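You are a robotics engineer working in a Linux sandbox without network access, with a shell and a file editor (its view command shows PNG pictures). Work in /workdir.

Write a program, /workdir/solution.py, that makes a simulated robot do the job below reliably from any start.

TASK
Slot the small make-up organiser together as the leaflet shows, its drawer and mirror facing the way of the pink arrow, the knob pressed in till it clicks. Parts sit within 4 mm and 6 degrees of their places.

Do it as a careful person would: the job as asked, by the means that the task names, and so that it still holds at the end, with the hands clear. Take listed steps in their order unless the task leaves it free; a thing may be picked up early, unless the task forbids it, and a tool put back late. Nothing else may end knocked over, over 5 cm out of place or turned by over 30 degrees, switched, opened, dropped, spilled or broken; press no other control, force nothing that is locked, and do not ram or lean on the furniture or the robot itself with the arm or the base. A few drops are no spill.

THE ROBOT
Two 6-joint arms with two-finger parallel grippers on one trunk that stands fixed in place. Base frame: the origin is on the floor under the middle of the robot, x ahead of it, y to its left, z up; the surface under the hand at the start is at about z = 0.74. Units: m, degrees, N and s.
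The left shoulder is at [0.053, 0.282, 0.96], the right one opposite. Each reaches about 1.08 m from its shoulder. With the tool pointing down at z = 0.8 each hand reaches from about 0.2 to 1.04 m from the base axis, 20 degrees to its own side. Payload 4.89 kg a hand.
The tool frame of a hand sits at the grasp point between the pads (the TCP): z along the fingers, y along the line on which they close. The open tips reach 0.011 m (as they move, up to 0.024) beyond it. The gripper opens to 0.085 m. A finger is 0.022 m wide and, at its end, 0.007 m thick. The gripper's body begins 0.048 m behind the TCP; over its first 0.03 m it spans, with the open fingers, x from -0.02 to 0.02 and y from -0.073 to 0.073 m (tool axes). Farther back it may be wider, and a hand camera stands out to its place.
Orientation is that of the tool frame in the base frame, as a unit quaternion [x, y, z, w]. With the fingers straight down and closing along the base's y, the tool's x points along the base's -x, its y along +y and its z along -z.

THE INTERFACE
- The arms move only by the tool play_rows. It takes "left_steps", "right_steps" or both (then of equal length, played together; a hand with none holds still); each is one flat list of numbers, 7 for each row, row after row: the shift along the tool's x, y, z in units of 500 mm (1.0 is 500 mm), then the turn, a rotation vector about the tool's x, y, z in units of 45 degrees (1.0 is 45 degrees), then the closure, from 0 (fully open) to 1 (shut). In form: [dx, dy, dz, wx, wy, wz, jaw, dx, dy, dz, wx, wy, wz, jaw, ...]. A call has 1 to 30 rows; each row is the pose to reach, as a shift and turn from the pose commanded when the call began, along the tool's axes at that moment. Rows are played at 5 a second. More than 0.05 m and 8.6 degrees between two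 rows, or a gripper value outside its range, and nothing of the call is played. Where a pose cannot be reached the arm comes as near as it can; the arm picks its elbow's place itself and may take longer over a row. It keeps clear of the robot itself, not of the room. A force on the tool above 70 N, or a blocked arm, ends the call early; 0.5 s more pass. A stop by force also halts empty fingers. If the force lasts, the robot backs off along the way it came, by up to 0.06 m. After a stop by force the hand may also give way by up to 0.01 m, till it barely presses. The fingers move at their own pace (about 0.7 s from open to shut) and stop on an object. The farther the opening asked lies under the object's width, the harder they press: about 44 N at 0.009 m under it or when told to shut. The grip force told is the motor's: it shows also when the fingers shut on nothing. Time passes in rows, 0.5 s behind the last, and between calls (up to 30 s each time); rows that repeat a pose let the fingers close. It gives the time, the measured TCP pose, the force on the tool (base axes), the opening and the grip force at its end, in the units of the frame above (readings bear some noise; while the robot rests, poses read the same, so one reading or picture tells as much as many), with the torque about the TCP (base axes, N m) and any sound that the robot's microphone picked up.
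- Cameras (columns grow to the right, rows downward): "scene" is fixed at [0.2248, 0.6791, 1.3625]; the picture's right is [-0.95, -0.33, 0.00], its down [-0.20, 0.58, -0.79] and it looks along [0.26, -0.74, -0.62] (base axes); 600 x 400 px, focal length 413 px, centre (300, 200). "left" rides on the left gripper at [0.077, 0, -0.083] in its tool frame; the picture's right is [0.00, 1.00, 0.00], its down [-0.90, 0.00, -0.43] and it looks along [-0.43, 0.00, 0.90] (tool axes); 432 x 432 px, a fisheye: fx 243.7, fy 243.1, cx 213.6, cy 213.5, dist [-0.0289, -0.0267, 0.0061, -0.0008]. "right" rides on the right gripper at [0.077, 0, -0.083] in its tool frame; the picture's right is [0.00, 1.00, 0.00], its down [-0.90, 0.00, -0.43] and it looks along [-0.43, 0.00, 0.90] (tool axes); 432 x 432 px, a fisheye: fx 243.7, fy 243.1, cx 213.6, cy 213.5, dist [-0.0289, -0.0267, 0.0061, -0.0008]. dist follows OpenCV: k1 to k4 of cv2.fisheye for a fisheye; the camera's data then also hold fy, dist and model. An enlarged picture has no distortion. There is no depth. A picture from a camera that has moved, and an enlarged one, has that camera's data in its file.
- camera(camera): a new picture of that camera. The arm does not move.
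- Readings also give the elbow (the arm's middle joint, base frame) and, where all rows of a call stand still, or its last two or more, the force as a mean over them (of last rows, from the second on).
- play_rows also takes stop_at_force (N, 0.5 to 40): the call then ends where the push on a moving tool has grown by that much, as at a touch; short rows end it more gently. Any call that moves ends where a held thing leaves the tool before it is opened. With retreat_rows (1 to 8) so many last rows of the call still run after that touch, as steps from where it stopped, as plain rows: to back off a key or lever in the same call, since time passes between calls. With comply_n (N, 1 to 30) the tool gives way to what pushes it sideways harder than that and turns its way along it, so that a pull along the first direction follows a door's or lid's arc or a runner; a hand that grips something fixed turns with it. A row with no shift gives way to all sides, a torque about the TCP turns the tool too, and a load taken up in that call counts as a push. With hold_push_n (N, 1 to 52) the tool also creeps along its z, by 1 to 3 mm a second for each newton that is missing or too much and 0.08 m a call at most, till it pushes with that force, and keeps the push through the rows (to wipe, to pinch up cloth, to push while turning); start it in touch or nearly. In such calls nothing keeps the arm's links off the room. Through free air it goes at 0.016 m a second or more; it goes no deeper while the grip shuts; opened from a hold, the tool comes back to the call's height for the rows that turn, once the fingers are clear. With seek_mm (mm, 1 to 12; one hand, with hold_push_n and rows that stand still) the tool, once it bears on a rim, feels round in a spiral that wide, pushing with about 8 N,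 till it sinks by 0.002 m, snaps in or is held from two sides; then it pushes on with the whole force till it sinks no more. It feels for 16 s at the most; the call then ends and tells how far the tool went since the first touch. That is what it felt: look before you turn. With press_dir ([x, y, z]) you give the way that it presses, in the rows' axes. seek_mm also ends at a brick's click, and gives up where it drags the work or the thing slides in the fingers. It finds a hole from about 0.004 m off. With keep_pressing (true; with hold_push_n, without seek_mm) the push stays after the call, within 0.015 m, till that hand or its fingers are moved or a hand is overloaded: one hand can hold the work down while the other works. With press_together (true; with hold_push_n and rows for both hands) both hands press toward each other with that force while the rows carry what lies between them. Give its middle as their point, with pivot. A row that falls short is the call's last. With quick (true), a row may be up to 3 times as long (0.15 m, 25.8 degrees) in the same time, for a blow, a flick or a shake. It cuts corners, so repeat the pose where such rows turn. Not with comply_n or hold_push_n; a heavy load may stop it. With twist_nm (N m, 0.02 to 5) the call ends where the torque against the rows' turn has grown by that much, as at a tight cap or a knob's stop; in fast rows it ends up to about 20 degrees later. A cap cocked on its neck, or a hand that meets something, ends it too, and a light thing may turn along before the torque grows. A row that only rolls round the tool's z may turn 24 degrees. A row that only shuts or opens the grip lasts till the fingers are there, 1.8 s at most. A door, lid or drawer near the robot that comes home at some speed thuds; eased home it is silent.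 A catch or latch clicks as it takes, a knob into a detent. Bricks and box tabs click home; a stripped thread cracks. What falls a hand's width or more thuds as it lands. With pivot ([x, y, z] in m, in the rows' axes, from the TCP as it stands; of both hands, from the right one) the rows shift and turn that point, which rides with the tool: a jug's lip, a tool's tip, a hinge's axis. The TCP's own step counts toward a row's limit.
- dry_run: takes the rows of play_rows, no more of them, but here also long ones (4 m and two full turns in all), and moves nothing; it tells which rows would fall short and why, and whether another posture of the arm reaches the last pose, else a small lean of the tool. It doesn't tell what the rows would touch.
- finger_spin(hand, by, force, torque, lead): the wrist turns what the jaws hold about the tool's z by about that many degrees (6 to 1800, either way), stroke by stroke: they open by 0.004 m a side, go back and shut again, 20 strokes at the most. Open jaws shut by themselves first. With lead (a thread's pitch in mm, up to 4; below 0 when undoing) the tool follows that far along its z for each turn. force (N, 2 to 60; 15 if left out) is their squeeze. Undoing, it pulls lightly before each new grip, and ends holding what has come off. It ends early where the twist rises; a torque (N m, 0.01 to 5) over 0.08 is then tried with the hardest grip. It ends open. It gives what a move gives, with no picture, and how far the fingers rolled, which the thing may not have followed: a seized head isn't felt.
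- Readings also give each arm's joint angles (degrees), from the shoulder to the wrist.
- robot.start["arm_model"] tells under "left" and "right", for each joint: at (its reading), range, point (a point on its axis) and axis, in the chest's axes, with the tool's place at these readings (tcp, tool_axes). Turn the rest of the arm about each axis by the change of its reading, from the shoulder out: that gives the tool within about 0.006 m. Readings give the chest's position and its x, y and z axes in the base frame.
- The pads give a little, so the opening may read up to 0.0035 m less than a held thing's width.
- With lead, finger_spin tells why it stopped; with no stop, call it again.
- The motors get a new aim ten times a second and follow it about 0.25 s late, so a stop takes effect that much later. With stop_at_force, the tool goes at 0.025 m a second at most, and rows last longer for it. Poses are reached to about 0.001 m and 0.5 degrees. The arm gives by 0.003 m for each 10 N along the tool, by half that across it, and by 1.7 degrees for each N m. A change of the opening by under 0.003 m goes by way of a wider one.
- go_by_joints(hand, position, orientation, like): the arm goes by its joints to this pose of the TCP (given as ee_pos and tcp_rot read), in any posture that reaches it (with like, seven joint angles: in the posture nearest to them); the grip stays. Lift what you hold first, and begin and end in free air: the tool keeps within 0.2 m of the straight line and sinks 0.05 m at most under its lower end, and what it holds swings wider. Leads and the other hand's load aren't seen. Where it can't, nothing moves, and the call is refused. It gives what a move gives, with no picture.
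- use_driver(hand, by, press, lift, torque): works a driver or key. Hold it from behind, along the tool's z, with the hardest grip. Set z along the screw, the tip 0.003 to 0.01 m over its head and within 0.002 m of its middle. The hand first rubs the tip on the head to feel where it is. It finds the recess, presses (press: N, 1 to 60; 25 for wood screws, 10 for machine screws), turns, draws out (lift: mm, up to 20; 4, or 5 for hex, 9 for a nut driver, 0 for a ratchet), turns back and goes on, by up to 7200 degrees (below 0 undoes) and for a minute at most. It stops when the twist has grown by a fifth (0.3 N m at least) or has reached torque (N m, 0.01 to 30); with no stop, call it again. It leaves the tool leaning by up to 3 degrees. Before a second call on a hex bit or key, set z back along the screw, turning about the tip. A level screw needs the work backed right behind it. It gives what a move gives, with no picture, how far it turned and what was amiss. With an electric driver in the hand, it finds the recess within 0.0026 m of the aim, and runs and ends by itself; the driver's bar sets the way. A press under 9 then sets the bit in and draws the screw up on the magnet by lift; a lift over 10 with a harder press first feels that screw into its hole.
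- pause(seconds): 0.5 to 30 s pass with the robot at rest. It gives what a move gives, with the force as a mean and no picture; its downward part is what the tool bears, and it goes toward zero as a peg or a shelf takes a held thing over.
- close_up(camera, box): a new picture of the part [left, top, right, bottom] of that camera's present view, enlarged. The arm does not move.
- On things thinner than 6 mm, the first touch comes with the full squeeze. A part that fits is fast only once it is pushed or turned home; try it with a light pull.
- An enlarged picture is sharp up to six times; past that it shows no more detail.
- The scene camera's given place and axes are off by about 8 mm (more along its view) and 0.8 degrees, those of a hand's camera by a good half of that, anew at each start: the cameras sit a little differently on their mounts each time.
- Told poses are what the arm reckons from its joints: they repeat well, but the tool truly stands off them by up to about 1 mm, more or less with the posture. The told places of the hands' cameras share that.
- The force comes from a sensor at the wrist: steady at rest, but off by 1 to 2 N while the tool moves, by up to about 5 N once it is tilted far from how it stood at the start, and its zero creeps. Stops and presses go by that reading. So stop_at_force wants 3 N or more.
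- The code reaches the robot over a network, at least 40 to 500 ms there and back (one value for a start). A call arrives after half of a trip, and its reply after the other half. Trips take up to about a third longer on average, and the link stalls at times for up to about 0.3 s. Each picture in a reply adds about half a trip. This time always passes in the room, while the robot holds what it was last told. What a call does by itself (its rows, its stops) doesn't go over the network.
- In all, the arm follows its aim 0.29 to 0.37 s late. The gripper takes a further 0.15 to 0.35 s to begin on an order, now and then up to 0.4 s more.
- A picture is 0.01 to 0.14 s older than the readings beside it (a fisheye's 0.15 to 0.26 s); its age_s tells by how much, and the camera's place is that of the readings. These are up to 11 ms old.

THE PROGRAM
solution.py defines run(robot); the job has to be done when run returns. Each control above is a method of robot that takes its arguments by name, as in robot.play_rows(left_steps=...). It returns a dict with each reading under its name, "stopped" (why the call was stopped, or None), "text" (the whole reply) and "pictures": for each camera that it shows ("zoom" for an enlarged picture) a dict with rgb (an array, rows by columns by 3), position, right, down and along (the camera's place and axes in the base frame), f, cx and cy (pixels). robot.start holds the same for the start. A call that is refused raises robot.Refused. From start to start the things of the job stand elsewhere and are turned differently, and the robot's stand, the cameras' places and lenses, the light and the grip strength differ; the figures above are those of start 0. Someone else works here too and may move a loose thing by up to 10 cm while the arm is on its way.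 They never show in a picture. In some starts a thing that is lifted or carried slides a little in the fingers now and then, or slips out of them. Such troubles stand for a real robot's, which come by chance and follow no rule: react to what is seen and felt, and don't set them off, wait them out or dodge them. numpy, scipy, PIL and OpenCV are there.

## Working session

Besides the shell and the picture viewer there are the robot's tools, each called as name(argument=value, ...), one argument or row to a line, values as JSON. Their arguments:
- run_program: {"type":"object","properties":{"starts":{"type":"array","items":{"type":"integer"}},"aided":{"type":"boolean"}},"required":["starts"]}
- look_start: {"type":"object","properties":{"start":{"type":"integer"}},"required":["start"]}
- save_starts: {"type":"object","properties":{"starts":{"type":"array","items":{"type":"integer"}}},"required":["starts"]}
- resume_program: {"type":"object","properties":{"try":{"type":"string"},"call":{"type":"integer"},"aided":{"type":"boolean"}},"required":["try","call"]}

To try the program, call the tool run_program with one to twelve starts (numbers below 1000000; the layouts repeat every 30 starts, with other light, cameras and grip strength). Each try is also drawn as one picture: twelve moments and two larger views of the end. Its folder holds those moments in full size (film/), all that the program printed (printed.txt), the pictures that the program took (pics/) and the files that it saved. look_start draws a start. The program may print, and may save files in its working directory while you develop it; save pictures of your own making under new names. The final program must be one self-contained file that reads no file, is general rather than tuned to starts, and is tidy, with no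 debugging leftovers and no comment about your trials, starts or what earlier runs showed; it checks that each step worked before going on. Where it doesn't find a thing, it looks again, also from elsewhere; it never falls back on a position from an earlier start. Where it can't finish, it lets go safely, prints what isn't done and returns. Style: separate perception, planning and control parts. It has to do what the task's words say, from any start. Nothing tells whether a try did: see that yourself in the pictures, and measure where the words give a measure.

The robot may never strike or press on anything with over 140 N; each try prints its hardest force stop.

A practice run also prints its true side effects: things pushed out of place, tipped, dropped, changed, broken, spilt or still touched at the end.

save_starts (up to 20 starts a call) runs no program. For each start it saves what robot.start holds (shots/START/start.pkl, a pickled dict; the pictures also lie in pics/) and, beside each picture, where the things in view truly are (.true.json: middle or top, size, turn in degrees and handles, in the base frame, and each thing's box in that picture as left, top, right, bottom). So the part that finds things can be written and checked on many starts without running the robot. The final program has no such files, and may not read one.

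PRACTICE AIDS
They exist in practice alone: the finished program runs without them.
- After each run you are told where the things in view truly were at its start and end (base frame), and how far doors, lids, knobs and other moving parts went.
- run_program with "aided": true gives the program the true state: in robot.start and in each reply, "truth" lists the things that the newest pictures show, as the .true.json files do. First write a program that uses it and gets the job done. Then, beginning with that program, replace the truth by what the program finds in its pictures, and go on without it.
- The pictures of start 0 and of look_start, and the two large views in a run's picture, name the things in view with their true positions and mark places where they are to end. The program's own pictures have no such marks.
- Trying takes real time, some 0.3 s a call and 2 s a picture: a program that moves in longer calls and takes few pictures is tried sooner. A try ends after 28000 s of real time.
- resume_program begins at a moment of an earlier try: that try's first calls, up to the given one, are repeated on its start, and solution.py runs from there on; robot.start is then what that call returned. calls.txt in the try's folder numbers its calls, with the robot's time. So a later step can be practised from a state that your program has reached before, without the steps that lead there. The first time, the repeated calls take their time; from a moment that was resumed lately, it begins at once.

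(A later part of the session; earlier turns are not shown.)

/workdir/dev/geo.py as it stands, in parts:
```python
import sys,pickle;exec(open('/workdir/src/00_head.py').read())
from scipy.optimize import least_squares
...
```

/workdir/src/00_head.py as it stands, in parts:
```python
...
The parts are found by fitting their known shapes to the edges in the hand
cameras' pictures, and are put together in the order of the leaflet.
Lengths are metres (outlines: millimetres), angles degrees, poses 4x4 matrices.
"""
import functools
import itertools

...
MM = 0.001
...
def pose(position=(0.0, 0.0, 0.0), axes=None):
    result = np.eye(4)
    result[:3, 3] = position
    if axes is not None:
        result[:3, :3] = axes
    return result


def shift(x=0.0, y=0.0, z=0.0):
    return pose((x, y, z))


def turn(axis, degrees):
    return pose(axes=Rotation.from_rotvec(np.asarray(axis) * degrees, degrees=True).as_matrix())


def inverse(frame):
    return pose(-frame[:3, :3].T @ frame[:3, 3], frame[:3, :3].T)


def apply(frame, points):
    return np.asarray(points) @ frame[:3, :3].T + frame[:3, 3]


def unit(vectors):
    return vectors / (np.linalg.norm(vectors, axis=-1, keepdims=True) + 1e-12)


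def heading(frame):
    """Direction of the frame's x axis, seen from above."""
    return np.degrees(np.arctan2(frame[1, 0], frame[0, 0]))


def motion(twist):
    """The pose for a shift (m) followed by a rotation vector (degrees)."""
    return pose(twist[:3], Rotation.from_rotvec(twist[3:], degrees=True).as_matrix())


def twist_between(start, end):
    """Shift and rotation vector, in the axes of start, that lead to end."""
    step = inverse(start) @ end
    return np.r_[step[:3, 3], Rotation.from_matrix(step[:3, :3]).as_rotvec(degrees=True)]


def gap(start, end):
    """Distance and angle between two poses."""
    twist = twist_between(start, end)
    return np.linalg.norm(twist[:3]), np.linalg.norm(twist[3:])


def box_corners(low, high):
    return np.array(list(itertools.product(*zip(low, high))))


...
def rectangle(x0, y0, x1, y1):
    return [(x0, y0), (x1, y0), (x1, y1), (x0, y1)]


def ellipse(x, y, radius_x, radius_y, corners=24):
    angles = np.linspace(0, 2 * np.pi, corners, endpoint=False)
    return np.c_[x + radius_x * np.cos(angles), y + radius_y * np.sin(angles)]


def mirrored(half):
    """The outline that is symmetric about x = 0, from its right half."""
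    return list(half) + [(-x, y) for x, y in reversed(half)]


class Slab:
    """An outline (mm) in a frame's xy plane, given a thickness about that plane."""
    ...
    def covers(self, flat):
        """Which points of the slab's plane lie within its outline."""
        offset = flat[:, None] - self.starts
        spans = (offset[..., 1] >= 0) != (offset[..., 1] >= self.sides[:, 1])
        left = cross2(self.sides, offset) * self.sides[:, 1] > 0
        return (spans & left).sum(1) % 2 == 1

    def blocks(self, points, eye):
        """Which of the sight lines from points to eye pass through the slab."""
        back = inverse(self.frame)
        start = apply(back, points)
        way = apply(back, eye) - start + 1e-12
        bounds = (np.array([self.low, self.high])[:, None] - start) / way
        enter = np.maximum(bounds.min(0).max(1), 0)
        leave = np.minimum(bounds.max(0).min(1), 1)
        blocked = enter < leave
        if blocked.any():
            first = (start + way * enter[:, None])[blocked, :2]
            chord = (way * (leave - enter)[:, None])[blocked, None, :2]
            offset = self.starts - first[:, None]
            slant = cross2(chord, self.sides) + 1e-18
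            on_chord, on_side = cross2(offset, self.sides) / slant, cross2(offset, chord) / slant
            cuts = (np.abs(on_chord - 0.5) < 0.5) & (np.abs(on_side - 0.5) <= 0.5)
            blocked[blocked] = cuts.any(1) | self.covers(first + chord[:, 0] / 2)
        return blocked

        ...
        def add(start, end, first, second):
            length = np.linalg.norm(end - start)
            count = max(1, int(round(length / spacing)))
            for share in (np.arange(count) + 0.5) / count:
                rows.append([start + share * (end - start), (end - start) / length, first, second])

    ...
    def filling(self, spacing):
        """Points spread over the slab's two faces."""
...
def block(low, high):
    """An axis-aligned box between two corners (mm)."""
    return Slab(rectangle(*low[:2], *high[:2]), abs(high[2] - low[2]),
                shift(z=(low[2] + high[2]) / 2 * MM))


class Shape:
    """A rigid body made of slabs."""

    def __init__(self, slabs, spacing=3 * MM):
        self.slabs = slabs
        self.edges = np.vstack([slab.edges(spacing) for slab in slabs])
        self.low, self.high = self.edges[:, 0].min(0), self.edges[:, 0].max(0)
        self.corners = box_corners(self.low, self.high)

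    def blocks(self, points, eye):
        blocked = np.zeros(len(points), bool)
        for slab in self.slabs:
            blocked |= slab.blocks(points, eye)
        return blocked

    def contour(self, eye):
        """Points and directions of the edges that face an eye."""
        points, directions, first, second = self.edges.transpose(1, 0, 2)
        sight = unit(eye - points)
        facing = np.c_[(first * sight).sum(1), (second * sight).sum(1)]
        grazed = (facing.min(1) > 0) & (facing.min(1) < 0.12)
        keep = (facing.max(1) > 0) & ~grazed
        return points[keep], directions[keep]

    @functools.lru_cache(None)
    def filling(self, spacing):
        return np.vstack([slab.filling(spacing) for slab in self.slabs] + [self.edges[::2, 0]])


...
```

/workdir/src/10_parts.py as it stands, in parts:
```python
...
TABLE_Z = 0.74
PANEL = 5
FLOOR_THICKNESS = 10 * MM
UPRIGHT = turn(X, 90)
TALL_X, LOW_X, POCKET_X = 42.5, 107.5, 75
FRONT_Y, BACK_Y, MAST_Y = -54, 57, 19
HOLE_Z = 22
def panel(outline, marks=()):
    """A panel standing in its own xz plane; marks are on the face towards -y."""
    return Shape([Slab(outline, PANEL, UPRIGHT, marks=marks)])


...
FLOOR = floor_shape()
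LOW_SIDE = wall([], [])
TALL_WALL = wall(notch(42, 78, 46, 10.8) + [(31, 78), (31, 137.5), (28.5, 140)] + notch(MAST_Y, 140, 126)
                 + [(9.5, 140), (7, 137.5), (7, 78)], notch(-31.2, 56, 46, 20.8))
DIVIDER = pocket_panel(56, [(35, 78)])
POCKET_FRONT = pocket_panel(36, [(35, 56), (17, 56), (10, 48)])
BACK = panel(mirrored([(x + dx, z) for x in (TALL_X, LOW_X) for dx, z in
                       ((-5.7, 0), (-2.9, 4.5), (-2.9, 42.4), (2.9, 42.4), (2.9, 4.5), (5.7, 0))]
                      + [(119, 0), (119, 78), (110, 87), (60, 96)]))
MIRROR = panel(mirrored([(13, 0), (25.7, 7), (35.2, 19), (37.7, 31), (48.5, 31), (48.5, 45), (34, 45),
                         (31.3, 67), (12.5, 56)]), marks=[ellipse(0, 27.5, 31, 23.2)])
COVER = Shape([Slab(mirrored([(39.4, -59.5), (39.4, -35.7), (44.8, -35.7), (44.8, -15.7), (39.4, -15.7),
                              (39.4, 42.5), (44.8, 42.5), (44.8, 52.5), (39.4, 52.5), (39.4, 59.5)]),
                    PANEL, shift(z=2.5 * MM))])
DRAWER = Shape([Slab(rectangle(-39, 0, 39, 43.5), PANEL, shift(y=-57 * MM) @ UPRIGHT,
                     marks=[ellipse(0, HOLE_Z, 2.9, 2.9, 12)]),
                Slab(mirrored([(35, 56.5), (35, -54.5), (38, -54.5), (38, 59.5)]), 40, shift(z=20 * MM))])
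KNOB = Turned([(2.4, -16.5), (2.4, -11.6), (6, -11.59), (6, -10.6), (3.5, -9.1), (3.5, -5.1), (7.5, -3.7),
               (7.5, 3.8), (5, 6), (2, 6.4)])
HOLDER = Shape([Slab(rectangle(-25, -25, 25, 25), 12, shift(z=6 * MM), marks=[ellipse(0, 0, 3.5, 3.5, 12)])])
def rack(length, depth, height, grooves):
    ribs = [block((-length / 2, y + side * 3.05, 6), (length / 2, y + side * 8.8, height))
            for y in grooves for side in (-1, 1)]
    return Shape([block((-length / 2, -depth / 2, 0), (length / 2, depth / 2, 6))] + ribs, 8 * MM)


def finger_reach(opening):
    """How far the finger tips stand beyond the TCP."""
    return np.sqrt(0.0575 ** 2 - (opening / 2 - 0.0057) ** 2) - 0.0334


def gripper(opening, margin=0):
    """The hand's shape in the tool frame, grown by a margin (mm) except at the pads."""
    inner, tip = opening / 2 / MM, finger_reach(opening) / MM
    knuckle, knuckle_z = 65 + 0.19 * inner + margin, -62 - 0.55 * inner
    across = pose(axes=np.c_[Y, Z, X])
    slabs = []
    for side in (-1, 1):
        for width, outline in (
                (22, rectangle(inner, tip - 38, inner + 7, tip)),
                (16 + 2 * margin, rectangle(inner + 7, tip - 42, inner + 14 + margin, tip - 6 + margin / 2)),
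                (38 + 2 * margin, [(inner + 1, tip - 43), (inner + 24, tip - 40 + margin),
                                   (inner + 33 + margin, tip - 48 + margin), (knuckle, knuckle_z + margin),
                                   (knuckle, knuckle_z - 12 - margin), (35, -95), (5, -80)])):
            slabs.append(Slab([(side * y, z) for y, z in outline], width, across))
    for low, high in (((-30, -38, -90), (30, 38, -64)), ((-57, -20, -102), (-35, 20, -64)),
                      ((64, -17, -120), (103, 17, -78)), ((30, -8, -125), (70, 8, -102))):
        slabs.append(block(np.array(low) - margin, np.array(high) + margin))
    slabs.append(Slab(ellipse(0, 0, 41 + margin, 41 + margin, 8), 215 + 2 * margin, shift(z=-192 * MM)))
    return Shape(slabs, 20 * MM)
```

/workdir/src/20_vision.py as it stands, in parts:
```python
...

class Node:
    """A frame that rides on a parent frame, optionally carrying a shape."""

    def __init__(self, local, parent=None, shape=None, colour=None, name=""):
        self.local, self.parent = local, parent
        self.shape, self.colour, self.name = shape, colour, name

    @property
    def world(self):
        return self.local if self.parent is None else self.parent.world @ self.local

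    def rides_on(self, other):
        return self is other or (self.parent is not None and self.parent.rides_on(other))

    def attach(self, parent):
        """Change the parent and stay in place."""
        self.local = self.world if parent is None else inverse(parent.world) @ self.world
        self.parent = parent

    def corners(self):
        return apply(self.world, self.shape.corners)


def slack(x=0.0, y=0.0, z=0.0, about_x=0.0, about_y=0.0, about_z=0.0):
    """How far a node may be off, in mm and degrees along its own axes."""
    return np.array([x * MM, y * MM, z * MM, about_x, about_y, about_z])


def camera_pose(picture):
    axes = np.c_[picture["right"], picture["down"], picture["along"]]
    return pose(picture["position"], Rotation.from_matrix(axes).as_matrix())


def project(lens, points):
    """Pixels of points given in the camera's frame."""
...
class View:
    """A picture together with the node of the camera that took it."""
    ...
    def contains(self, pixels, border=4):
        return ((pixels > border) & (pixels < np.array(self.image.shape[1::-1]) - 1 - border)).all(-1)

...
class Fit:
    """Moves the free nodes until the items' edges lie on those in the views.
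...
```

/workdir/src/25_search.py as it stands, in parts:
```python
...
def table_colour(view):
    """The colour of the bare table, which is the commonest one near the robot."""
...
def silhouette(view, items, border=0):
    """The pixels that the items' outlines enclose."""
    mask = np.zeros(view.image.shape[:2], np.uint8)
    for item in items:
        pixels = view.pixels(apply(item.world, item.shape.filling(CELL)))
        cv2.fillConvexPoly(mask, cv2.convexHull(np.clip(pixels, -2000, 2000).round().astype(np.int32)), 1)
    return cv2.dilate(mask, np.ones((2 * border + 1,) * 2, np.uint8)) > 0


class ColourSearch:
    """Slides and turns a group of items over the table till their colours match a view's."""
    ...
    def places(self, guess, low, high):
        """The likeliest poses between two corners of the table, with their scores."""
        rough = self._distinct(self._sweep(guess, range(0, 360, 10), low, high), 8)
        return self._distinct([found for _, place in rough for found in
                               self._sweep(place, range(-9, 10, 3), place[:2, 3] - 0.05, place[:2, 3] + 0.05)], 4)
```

```bash
cd /workdir && df -h . | tail -1; du -sh runs; ls runs/008_start0/pics | head -5; python3 - <<'EOF'
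s=open('src/00_head.py').read()
s=s.replace('''    def blocks(self, points, eye):
        """Which of the sight lines''','''    def contains(self, points):
        local = apply(inverse(self.frame), points)
        inside = ((local > self.low) & (local < self.high)).all(1)
        inside[inside] = self.covers(local[inside, :2])
        return inside

    def blocks(self, points, eye):
        """Which of the sight lines''')
s=s.replace('''def motion(twist):''','''def wrapped(degrees):
    return (degrees + 180) % 360 - 180


def motion(twist):''')
s=s.replace("import functools\n","import collections\nimport functools\n")
v=open('src/20_vision.py').read()
a=v.index('class Node:');b=v.index('def slack')
s+='\n\n'+v[a:b].rstrip()+'''

    def points(self, spacing=3 * MM):
        return apply(self.world, self.shape.filling(spacing))
'''
open('src/20_vision.py','w').write(v[:a]+v[b:])
open('src/00_head.py','w').write(s)
s=open('src/10_parts.py').read()
a=s.index('DRAWER = ');b=s.index('KNOB = ')
s=s[:a]+'''DRAWER = Shape([Slab(mirrored([(35, 56.5), (35, -54.5), (38, -54.5), (38, 59.5)]), 40, shift(z=20 * MM)),
                block((-35, -54.5, 0), (35, 56.5, 3))])
DRAWER_FRONT = panel(rectangle(-39, 0, 39, 43.5), marks=[ellipse(0, HOLE_Z, 2.9, 2.9, 12)])
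'''+s[b:]
s=s.replace("def gripper(opening","@functools.lru_cache(None)\ndef gripper(opening")
open('src/10_parts.py','w').write(s)
s=open('src/25_search.py').read()
s=s.replace("view.pixels(apply(item.world, item.shape.filling(CELL)))","view.pixels(item.points())")
open('src/25_search.py','w').write(s)
EOF
cat > src/15_scene.py <<'EOF'


DOWN = turn(Y, 180)

Grasp = collections.namedtuple("Grasp", "tool width opening")


def grasps_at(tips, width, opening):
    """Both ways round to hold a part with the finger tips at a pose in the part's frame."""
    return [Grasp(tips @ turn(Z, angle) @ shift(z=-finger_reach(width * MM)), width * MM, opening * MM)
            for angle in (0, 180)]


def from_above(x, y, z, width=PANEL):
    return grasps_at(shift(x * MM, y * MM, z * MM) @ DOWN, width, width + 18)


def place(x, y, z=0, angle=0):
    return shift(x * MM, y * MM, z * MM) @ turn(Z, angle)


class Part(Node):
    """A part, its goal on the floor, and the height (mm) over that goal at which it meets others."""

    def __init__(self, name, shape, colour, grasps, goal, entry):
        super().__init__(shift(z=TABLE_Z), None, shape, colour, name)
        self.grasps, self.goal, self.entry = grasps, goal, entry * MM


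class Scene:
    """All things of the job, where they are believed to be."""

    def __init__(self):
        sides = (("first", 1), ("second", -1))
        tall = [Part(f"{which} tall wall", TALL_WALL, "white", from_above(MAST_Y, 0, 108),
                     place(side * TALL_X, 0, angle=90), 8) for which, side in sides]
        low = [Part(f"{which} low side", LOW_SIDE, "white", from_above(-18, 0, 42),
                    place(side * LOW_X, 0, angle=90), 8) for which, side in sides]
        dividers = [Part(f"{which} divider", DIVIDER, "lilac", from_above(0, 0, 59),
                         place(-side * POCKET_X, 0), 86) for which, side in sides]
        fronts = [Part(f"{which} pocket front", POCKET_FRONT, "pink", from_above(0, 0, 27),
                       place(-side * POCKET_X, FRONT_Y), 64) for which, side in sides]
        self.back = Part("back", BACK, "pink", from_above(0, 0, 68), place(0, BACK_Y), 78)
        self.drawer = Part("drawer", DRAWER, "white", from_above(0, -57, 16), place(0, -5.5), 140)
        self.knob = Part("knob", KNOB, "gold", [], place(0, -2.5 - 11.6, HOLE_Z) @ UPRIGHT, 5)
        self.cover = Part("cover", COVER, "lilac", from_above(0, -8.5, 8, 15), place(0, -5.5, 46), 94)
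        self.mirror = Part("mirror", MIRROR, "white", from_above(0, 0, 36), place(0, MAST_Y, 95), 45)
        self.parts = [*tall, *low, *dividers, *fronts, self.back, self.drawer, self.knob, self.cover, self.mirror]

        self.floor = Node(shift(z=TABLE_Z + FLOOR_THICKNESS), None, FLOOR, "white", "floor")
        self.holder = Node(shift(z=TABLE_Z), None, HOLDER, "wood", "knob holder")
        self.drawer_front = Node(place(0, -57), self.drawer, DRAWER_FRONT, "pink", "drawer front")
        handle = Node(place(0, -8.5, 16.6), self.cover, KNOB, "gold", "handle")
        self.things = [self.floor, self.holder, self.drawer_front, handle, *self.parts]
        self.racks = [self._rack("wide rack", (136, 160, 28), 40, [*low, *tall]),
                      self._rack("narrow rack", (84, 192, 28), 38, [self.mirror, *fronts[::-1], *dividers[::-1]]),
                      self._rack("long rack", (180, 40, 23), 0, [self.back])]
        self.unplaced = set(self.things)

    def _rack(self, name, size, pitch, panels):
        grooves = (np.arange(len(panels)) - (len(panels) - 1) / 2) * pitch
        stand = Node(shift(z=TABLE_Z), None, rack(*size, grooves), "wood", name)
        for part, groove in zip(panels, grooves):
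            part.parent, part.local = stand, shift(0, groove * MM, 6 * MM - part.shape.low[2])
        self.things.append(stand)
        return stand

    def group(self, root):
        """The things that ride on a node."""
        return [thing for thing in self.things if thing.rides_on(root)]

    def others(self, *roots):
        """The things that have been found and ride on none of these nodes."""
        return [thing for thing in self.things
                if thing not in self.unseen and not any(thing.rides_on(root) for root in roots)]
EOF
sed -i 's/self.unplaced = /self.unseen = /' src/15_scene.py
cat > src/28_calibrate.py <<'EOF'


def solve_mount(mount, floor, sightings):
    """A camera's pose on its hand and the floor's pose, from (tool pose, floor as seen by the camera) pairs."""
    units = slack(1, 1, 1, 1, 1, 1)

    def unpack(state):
        return mount @ motion(state[:6] * units), floor @ motion(np.r_[state[6:9], 0, 0, state[9]] * units)

    def misses(state):
        camera, board = unpack(state)
        return np.concatenate([twist_between(board, tool @ camera @ seen) / slack(0.3, 0.3, 0.3, 0.1, 0.1, 0.05)
                               for tool, seen in sightings] + [[state[8] / 0.7, state[5] / 0.5]])

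    solution = least_squares(misses, np.zeros(10))
    print("mount", solution.x.round(2), np.abs(solution.fun).max().round(2))  #D
    return (*unpack(solution.x), np.abs(solution.fun).max())
EOF
cat > src/30_plan.py <<'EOF'


# =============================================================================
# Planning: tool poses, viewpoints, grasps and routes
# =============================================================================

SHOULDER = np.array([0.053, 0.282])
ROLL_LIMIT = 160
ROW_SHIFT, ROW_TURN = 0.045, 8.3


def tool_pose(position, yaw, tilt=(0.0, 0.0, 0.0)):
    """The tool turned by yaw about the vertical, then tilted by a level rotation vector."""
    return motion(np.r_[position, tilt]) @ turn(Z, yaw) @ DOWN


def wrist_angles(tool, sign):
    """Tilt, yaw and wrist roll of a tool pose; the yaw runs on through all that the wrist can roll."""
    axis = np.cross(-Z, tool[:3, 2])
    tilt = unit(axis) * np.degrees(np.arctan2(np.linalg.norm(axis), -tool[2, 2]))
    away = tool[:2, 3] - SHOULDER * (1, sign)
    bearing = np.degrees(np.arctan2(away[1], away[0]))
    roll = wrapped(heading(motion(np.r_[0, 0, 0, -tilt]) @ tool @ DOWN) - bearing)
    return tilt, bearing + roll, roll


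def row_poses(start, end, sign, step):
    """Evenly spaced tool poses from start to end, with a gentle last step."""
    (tilt, yaw, _), (last_tilt, last_yaw, _) = wrist_angles(start, sign), wrist_angles(end, sign)
    way = end[:3, 3] - start[:3, 3]
    swing = np.linalg.norm(last_tilt - tilt) + abs(last_yaw - yaw)
    count = int(np.ceil(max(np.linalg.norm(way) / step, swing / ROW_TURN, 1e-9)))
    shares = list(np.arange(1, count + 1) / count)
    if np.linalg.norm(way) / count > 0.01 or swing / count > 2:
        shares.insert(-1, 1 - 0.25 / count)
    return [tool_pose(start[:3, 3] + share * way, yaw + share * (last_yaw - yaw), tilt + share * (last_tilt - tilt))
            for share in shares]


def viewpoint(mount, target, distance, yaw, lean=0.0, slant=15.0):
    """The tool pose from which the camera sees a target at some slant from the fingers' direction.

    lean tilts the tool so that the camera looks more nearly level.
    """
    frame = turn(Z, yaw) @ DOWN @ turn(Y, -lean)
    seen_at = mount[:3, 3] + distance * apply(turn(Y, -slant), Z)
    return pose(target - apply(frame, seen_at)) @ frame


class HeightMap:
    """The height of the things within a margin of each spot on the table."""

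    CELL, CORNER = 0.01, np.array([-0.2, -1.0])

    def __init__(self, things, margin):
        self.heights = np.full((160, 200), TABLE_Z)
        for thing in things:
            points = thing.points()
            np.maximum.at(self.heights, self._cells(points), points[:, 2])
        size = 2 * int(round(margin / self.CELL)) + 1
        self.heights = cv2.dilate(self.heights, cv2.getStructuringElement(cv2.MORPH_ELLIPSE, (size, size)))

    def _cells(self, points):
        cells = ((points[..., :2] - self.CORNER) / self.CELL).astype(int)
        return tuple(np.moveaxis(np.clip(cells, 0, np.array(self.heights.shape) - 1), -1, 0))

    def at(self, points):
        return self.heights[self._cells(points)]


def route(start, end, sign, outline, obstacles):
    """Waypoints up, across and down that keep an outline (tool frame) over the obstacles."""
    ground = HeightMap(obstacles, 0.03)
    height = max(start[2, 3], end[2, 3])
    for tool in row_poses(start, end, sign, 0.02):
        points = apply(tool, outline)
        height = max(height, tool[2, 3] + (ground.at(points) - points[:, 2]).max() + 0.015)
    return [shift(z=height - start[2, 3]) @ start, shift(z=height - end[2, 3]) @ end, end]


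def clearance(tool, opening, obstacles):
    """The widest of a few margins (mm) by which the hand clears the points; below 0 if none."""
    local = apply(inverse(tool), obstacles)
    local = local[np.linalg.norm(local[:, :2], axis=1) < 0.13]
    for margin in (8, 4, 1):
        hand = gripper(round(opening, 3), margin)
        if (apply(tool, hand.filling(0.01))[:, 2].min() > TABLE_Z
                and not any(slab.contains(local).any() for slab in hand.slabs)):
            return margin
    return -1
EOF
cat > src/40_control.py <<'EOF'


# =============================================================================
# Control: one hand with its camera
# =============================================================================

WIDEST = 0.085
MOST_ROWS = 30


class Trouble(Exception):
    """A step has not worked."""


class Hand:
    """Moves one arm, and keeps its commanded pose (aim) and its measured pose (tool)."""

    def __init__(self, robot, side, sign):
        self.robot, self.side, self.sign = robot, side, sign
        self.tool = Node(pose(), name=f"{side} hand")
        self._read(robot.start)
        self.aim, self.asked_opening = self.tool.local, WIDEST
        self.lens = robot.start["pictures"][side]
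        self.mount = inverse(self.tool.local) @ camera_pose(self.lens)
        self.grey = None

    def _read(self, reply):
        axes = Rotation.from_quat(reply[f"{self.side}_tcp_rot"]).as_matrix()
        self.tool.local = pose(reply[f"{self.side}_ee_pos"], axes)
        self.opening = reply[f"{self.side}_opening"]
        self.force = np.array(reply[f"{self.side}_force"])
        self.tool.shape = gripper(round(min(self.opening, WIDEST), 3))
        self.reply = reply  #D

    def _rows(self, poses):
        closure = 1 - self.asked_opening / WIDEST
        rows = [np.r_[twist_between(self.aim, each) / np.repeat([0.5, 45], 3), closure] for each in poses]
        return {f"{self.side}_steps": np.concatenate(rows).tolist()}

    def _poses(self, waypoints, step):
        return [each for start, end in zip([self.aim, *waypoints], waypoints)
                for each in row_poses(start, end, self.sign, step)]

    def move(self, *waypoints, step=ROW_SHIFT, opening=None, rest=1, **options):
        """Go through the waypoints; False if a touch that was asked for ended the move."""
        if opening is not None:
            self.asked_opening = min(opening, WIDEST)
        poses = self._poses(waypoints or [self.aim], step)
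        poses += poses[-1:] * rest
        self.heard = ""
        for first in range(0, len(poses), MOST_ROWS):
            batch = poses[first:first + MOST_ROWS]
            lag = inverse(self.tool.local) @ self.aim
            reply = self.robot.play_rows(**self._rows(batch), **options)
            self._read(reply)
            self.heard += reply["text"]
            short = "out of reach" in reply["text"]
            self.aim = self.tool.local @ lag if reply["stopped"] or short else batch[-1]
            if short or (reply["stopped"] and not options):
                raise Trouble(f"the {self.side} arm did not get where it was sent")
            if reply["stopped"]:
                return False
        return True

    def grip(self, opening):
        self.move(opening=opening, rest=2)

    def picture(self):
        return View(self.robot.camera(camera=self.side)["pictures"][self.side], Node(self.tool.local @ self.mount))

    def close_up(self, points, border=6):
        """An enlarged picture of the part of the camera's view that holds the points."""
        camera = Node(self.tool.local @ self.mount)
        limit = len(self.lens["rgb"])
        pixels = np.clip(project(self.lens, apply(inverse(camera.world), points)), 0, limit)
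        size = np.clip(np.ptp(pixels, axis=0).max() + 2 * border, limit / 7, 0.85 * limit)
        corner = np.clip((pixels.min(0) + pixels.max(0) - size) / 2, 0, limit - size)
        reply = self.robot.close_up(camera=self.side, box=np.r_[corner, corner + size].round(1).tolist())
        return View(reply["pictures"]["zoom"], camera)
EOF
cat > src/50_job.py <<'EOF'


# =============================================================================
# The job: looking, handling and the order of the steps
# =============================================================================

WORK_AREA = (0.2, -0.42), (0.78, 0.45)
GOOD_FIT = 0.55


class Job:
    def __init__(self, robot):
        self.scene = Scene()
        self.left, self.right = self.hands = Hand(robot, "left", 1), Hand(robot, "right", -1)
        self.done = []

    def other(self, hand):
        return self.right if hand is self.left else self.left

    def nearest_hand(self, thing):
        return self.left if thing.world[1, 3] > self.scene.floor.world[1, 3] else self.right

    def screens(self):
        return self.scene.others() + [hand.tool for hand in self.hands]

    # ----- moving about

    def travel(self, hand, target, **options):
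        load = [apply(inverse(hand.tool.world), thing.points(0.01)) for thing in self.scene.group(hand.tool)]
        outline = np.vstack([hand.tool.shape.filling(0.01), *load])
        hand.move(*route(hand.aim, target, hand.sign, outline, self.scene.others(hand.tool)), **options)

    def overlook(self, hand, x=0.54, y=0.19):
        self.travel(hand, tool_pose((x, hand.sign * y, 1.1), 0, 12 * Y), opening=WIDEST)

    def stand_by(self, hand):
        """Take a hand to its post beside the work, from where it watches the floor."""
        post = viewpoint(hand.mount, apply(self.scene.floor.world, 0.05 * Z), 0.52, -125 * hand.sign, 27, 27)
        if gap(hand.aim, post)[0] > 0.03:
            self.travel(hand, post, opening=WIDEST)

    # ----- looking

    def fit_on_table(self, views, root, room, reaches):
        """Fit a group that rests on the table, and tell how well it fits."""
        free = {root: slack(room, room, 0, 0, 0, room / 2), **{view.camera: slack(0, 0, room / 2) for view in views}}
        cameras = [view.camera.local for view in views]
        agreement = Fit(views, self.scene.group(root), free, self.screens(), reaches).agreement()
        for view, camera in zip(views, cameras):
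            view.camera.local = camera
        return agreement

    def search(self, hand, root, view=None):
        """Look for a group in all that a hand's camera shows."""
        view, items = view or hand.picture(), self.scene.group(root)
        self.scene.unseen.update(items)
        guess = shift(*(view.camera.world[:2, 3] - root.world[:2, 3])) @ root.world
        finds = []
        for score, root.local in ColourSearch(view, hand.grey, root, items, self.scene.others()).places(guess, *WORK_AREA):
            finds.append((score + self.fit_on_table([view], root, 8, (8, 5, 3)), score, root.local))
        _, score, root.local = max(finds, key=lambda find: find[0])
        agreement = self.fit_on_table([hand.close_up(np.vstack([item.corners() for item in items]))], root, 6, (4, 3, 2, 1.2))
        print("search", root.name, round(score, 2), round(agreement, 2), fmt(root.world))  #D
        if score > 0.3 and agreement > GOOD_FIT:
            self.scene.unseen.difference_update(items)
        return root not in self.scene.unseen

    def calibrate(self, hand):
        """Find how the camera sits on the hand by viewing the floor with the wrist turned three ways."""
        floor = self.scene.floor
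        self.stand_by(self.other(hand))
        sightings = []
        for yaw in (70, -10, -90):
            self.travel(hand, viewpoint(hand.mount, floor.world[:3, 3], 0.3, yaw * hand.sign))
            view = hand.close_up(floor.corners(), 14)
            Fit([view], [floor], {view.camera: slack(10, 10, 20, 0.1, 0.1, 0.5)}, [hand.tool], (15, 10, 6, 3))
            fit = Fit([view], [floor], {view.camera: slack(10, 10, 20, 1, 1, 1)}, [hand.tool])
            print("cal", round(fit.agreement(), 2))  #D
            sightings.append((hand.tool.world, inverse(view.camera.world) @ floor.world))
        hand.mount, floor.local, miss = solve_mount(hand.mount, floor.world, sightings)

    def survey(self):
        scene = self.scene
        for hand in sorted(self.hands, key=lambda hand: abs(hand.aim[1, 3])):
            self.overlook(hand)
        views = {hand: hand.picture() for hand in self.hands}
        for hand in self.hands:
            hand.grey = table_colour(views[hand])
        for root, hand in zip([scene.floor, *scene.racks, scene.drawer, scene.cover, scene.holder],
                              [self.right] + [self.left, self.right] * 3):
            self.search(hand, root, views[hand])
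        for hand in (self.right, self.left):
            self.calibrate(hand)

    # ----- handling

    def pick(self, hand, part):
        scene = self.scene
        goal = scene.floor.world @ part.goal
        rolls = lambda grasp: max(abs(wrist_angles(frame @ grasp.tool, hand.sign)[2]) for frame in (part.world, goal))
        grasp = min(part.grasps, key=rolls)
        root = part.parent or part
        self.travel(hand, shift(z=0.11) @ part.world @ grasp.tool @ shift(y=0.0), opening=WIDEST)
        items = scene.group(root)
        view = hand.close_up(np.vstack([item.corners() for item in items]))
        agreement = self.fit_on_table([view], root, 6, (10, 6, 3, 2, 1.2))
        before = part.world
        fit = Fit([view], scene.group(part), {part: slack(2, 0.5, 0, 1, 0, 0.5)}, self.screens())
        print("pick", part.name, round(agreement, 2), round(fit.agreement(), 2), fmt(part.world), tw(before, part.world))  #D
        tool = part.world @ grasp.tool
        hand.move(shift(z=0.05) @ tool, opening=grasp.opening, rest=3)
        hand.move(tool, step=0.015)
        hand.grip(0)
        print("grip", hand.opening, hand.force, tw(tool, hand.tool.world))  #D
        part.parent, part.local = hand.tool, inverse(grasp.tool)
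        hand.move(shift(z=0.04) @ hand.aim, step=0.01)
        return grasp

    def measure(self, hand, part):
        scene, floor = self.scene, self.scene.floor
        goal = floor.world @ part.goal
        region = np.vstack([part.corners(), apply(goal, part.shape.corners)])
        own = hand.close_up(apply(goal, box_corners((-0.07, -0.05, 0), (0.07, 0.05, 0.05))))
        side = self.other(hand).close_up(np.vstack([region, floor.corners()]))
        floor.local = shift(*floor.world[:2, 3], TABLE_Z + FLOOR_THICKNESS) @ turn(Z, heading(floor.world))
        free = {floor: slack(3, 3, 0.5, 0.05, 0.05, 1), part: slack(3, 0.4, 3, 0.15, 3, 0.15),
                side.camera: slack(1.5, 1.5, 1.5, 0.2, 0.2, 0.2)}
        before = floor.world, part.world, side.camera.world  #D
        fit = Fit([own, side], scene.group(floor) + scene.group(part), free, self.screens(), (5, 3, 2, 1.2, 0.8))
        print("measure", [round(fit.agreement(i, v), 2) for i in (floor, part) for v in (own, side)], "floor", tw(before[0], floor.world), "part", tw(before[1], part.world), "cam", tw(before[2], side.camera.world))  #D
EOF
cat > dev/wrap.py <<'EOF'


# ---------------- development wrapper ----------------
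import pickle as _pickle, os as _os, traceback as _tb, time as _time
np.set_printoptions(precision=2, suppress=True, linewidth=220)
def tw(a, b): return twist_between(a, b) * [1000, 1000, 1000, 1, 1, 1]
def fmt(p): return f"[{p[0,3]*1000:.1f} {p[1,3]*1000:.1f} {p[2,3]*1000:.1f} yaw {heading(p):.1f} tilt {np.degrees(np.arccos(np.clip(p[2,2],-1,1))):.1f}]"
def _pack(r):
    r = dict(r)
    if r.get('pictures'): r['pictures'] = {k: {**p, 'rgb': cv2.imencode('.png', p['rgb'])[1]} for k, p in r['pictures'].items()}
    return r
class _Rec:
    def __init__(s, robot):
        s._r = robot; s.start = robot.start; s.Refused = robot.Refused; s.n = 0; s.t = robot.start.get('t', 0); s.truth = {}
        s._f = open('rec.pkl', 'wb') if not getattr(robot, 'replay', 0) else open(_os.devnull, 'wb')
        _pickle.dump(('start', {}, _pack(robot.start)), s._f)
    def __getattr__(s, name):
        def call(**kw):
            s.n += 1
            try: r = getattr(s._r, name)(**kw)
            except s.Refused as e:
                _pickle.dump((name, kw, {'refused': str(e)}), s._f); print('  REFUSED', s.n, name, e); raise
            _pickle.dump((name, kw, _pack(r)), s._f); s._f.flush(); s.t = r.get('t', s.t)
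            for l in r['text'].splitlines():
                if name != 'dry_run' and any(w in l for w in ('sound', 'heard', 'reach', 'left the', 'slid', 'slip', 'blocked')) or l.startswith('stopped') and 'as was asked' not in l: print(f'  !{s.n} t={s.t}', l[:300])
            return r
        return call
def _state(job):
    return dict(things={t.name: (t.local, t.parent and t.parent.name, t in job.scene.unseen) for t in job.scene.things},
                hands={h.side: (h.aim, h.mount, h.asked_opening, h.grey, {k: v for k, v in h.lens.items() if k != 'rgb'}) for h in job.hands}, done=[p.name for p in job.done])
def checkpoint(job, label=''):
    print(f'== checkpoint call {REC.n} t={REC.t} {label}')
    if not getattr(REC._r, 'replay', 0): _pickle.dump(_state(job), open(f'state{REC.n}.pkl', 'wb'))
def restore(robot):
    st = _pickle.loads(RESUME[1]); REC.n = RESUME[0]
    robot.start = dict(robot.start, pictures={k: dict(v[4], rgb=np.zeros((432, 432, 3), np.uint8)) for k, v in st['hands'].items()})
    if 'left_ee_pos' not in robot.start: robot.start = dict(robot.pause(seconds=0.5), pictures=robot.start['pictures'])
    job = Job(robot); by = {t.name: t for t in job.scene.things + [h.tool for h in job.hands]}
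    job.scene.unseen = set()
    for n, (local, parent, unseen) in st['things'].items():
        by[n].local, by[n].parent = local, by.get(parent)
        if unseen: job.scene.unseen.add(by[n])
    for h in job.hands: h.aim, h.mount, h.asked_opening, h.grey, _ = st['hands'][h.side]
    job.done = [by[n] for n in st['done']]
    return job
def run(robot):
    global REC
    REC = _Rec(robot); t0 = _time.time()
    try: main(REC, restore(REC) if RESUME else Job(REC))
    except Exception: print(_tb.format_exc())
    print(f'== end call {REC.n} t={REC.t} real {_time.time()-t0:.0f} cpu {_time.process_time():.0f}')
EOF
cat > build.py <<'EOF'
#!/usr/bin/env python3
"""build.py final | build.py dev MAIN.py [RUN CALL]"""
import sys,glob,re
src=''.join(open(f).read() for f in sorted(glob.glob('/workdir/src/*.py')))
if sys.argv[1]=='final':
    out=''.join(l for l in src.splitlines(True) if not l.rstrip().endswith('#D'))
else:
    res=None
    if len(sys.argv)>3: res=(int(sys.argv[4]),open(f'/workdir/runs/{sys.argv[3]}/state{sys.argv[4]}.pkl','rb').read())
    out=src+open('/workdir/dev/wrap.py').read()+f'RESUME={res!r}\n'+open(sys.argv[2]).read()
compile(out,'solution.py','exec')
open('/workdir/solution.py','w').write(out);print(len(out.splitlines()),'lines')
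EOF
cat > dev/e1.py <<'EOF'
def main(robot, job):
    job.survey(); checkpoint(job,'survey')
    sc=job.scene;part=sc.parts[0];h=job.left
    job.stand_by(job.right)
    job.pick(h,part)
    tool=lambda dz,dy=0: sc.floor.world@part.goal@shift(0,dy*MM,dz*MM)@inverse(part.local)
    job.travel(h,tool(22));job.measure(h,part)
    h.move(tool(14));checkpoint(job,'hover');job.measure(h,part)
    print(h.reply['text'])
    err=lambda: tw(sc.floor.world@part.goal,part.world)
    for dy in (0,.3,-.3,.6,-.6,1,-1):
        h.move(tool(10,dy));a=err();f0=h.force
        ok=h.move(tool(5,dy),step=.002)
        print('dy',dy,'above',a,'in',err(),h.force-f0)
        h.move(tool(14,dy),step=.004);job.measure(h,part)
EOF
python3 build.py dev dev/e1.py
```

```text
/dev/vda        252G  1.7G   80G   3% /
200M	runs
000_left.json
000_left.png
000_right.json
000_right.png
000_scene.json
1118 lines
```

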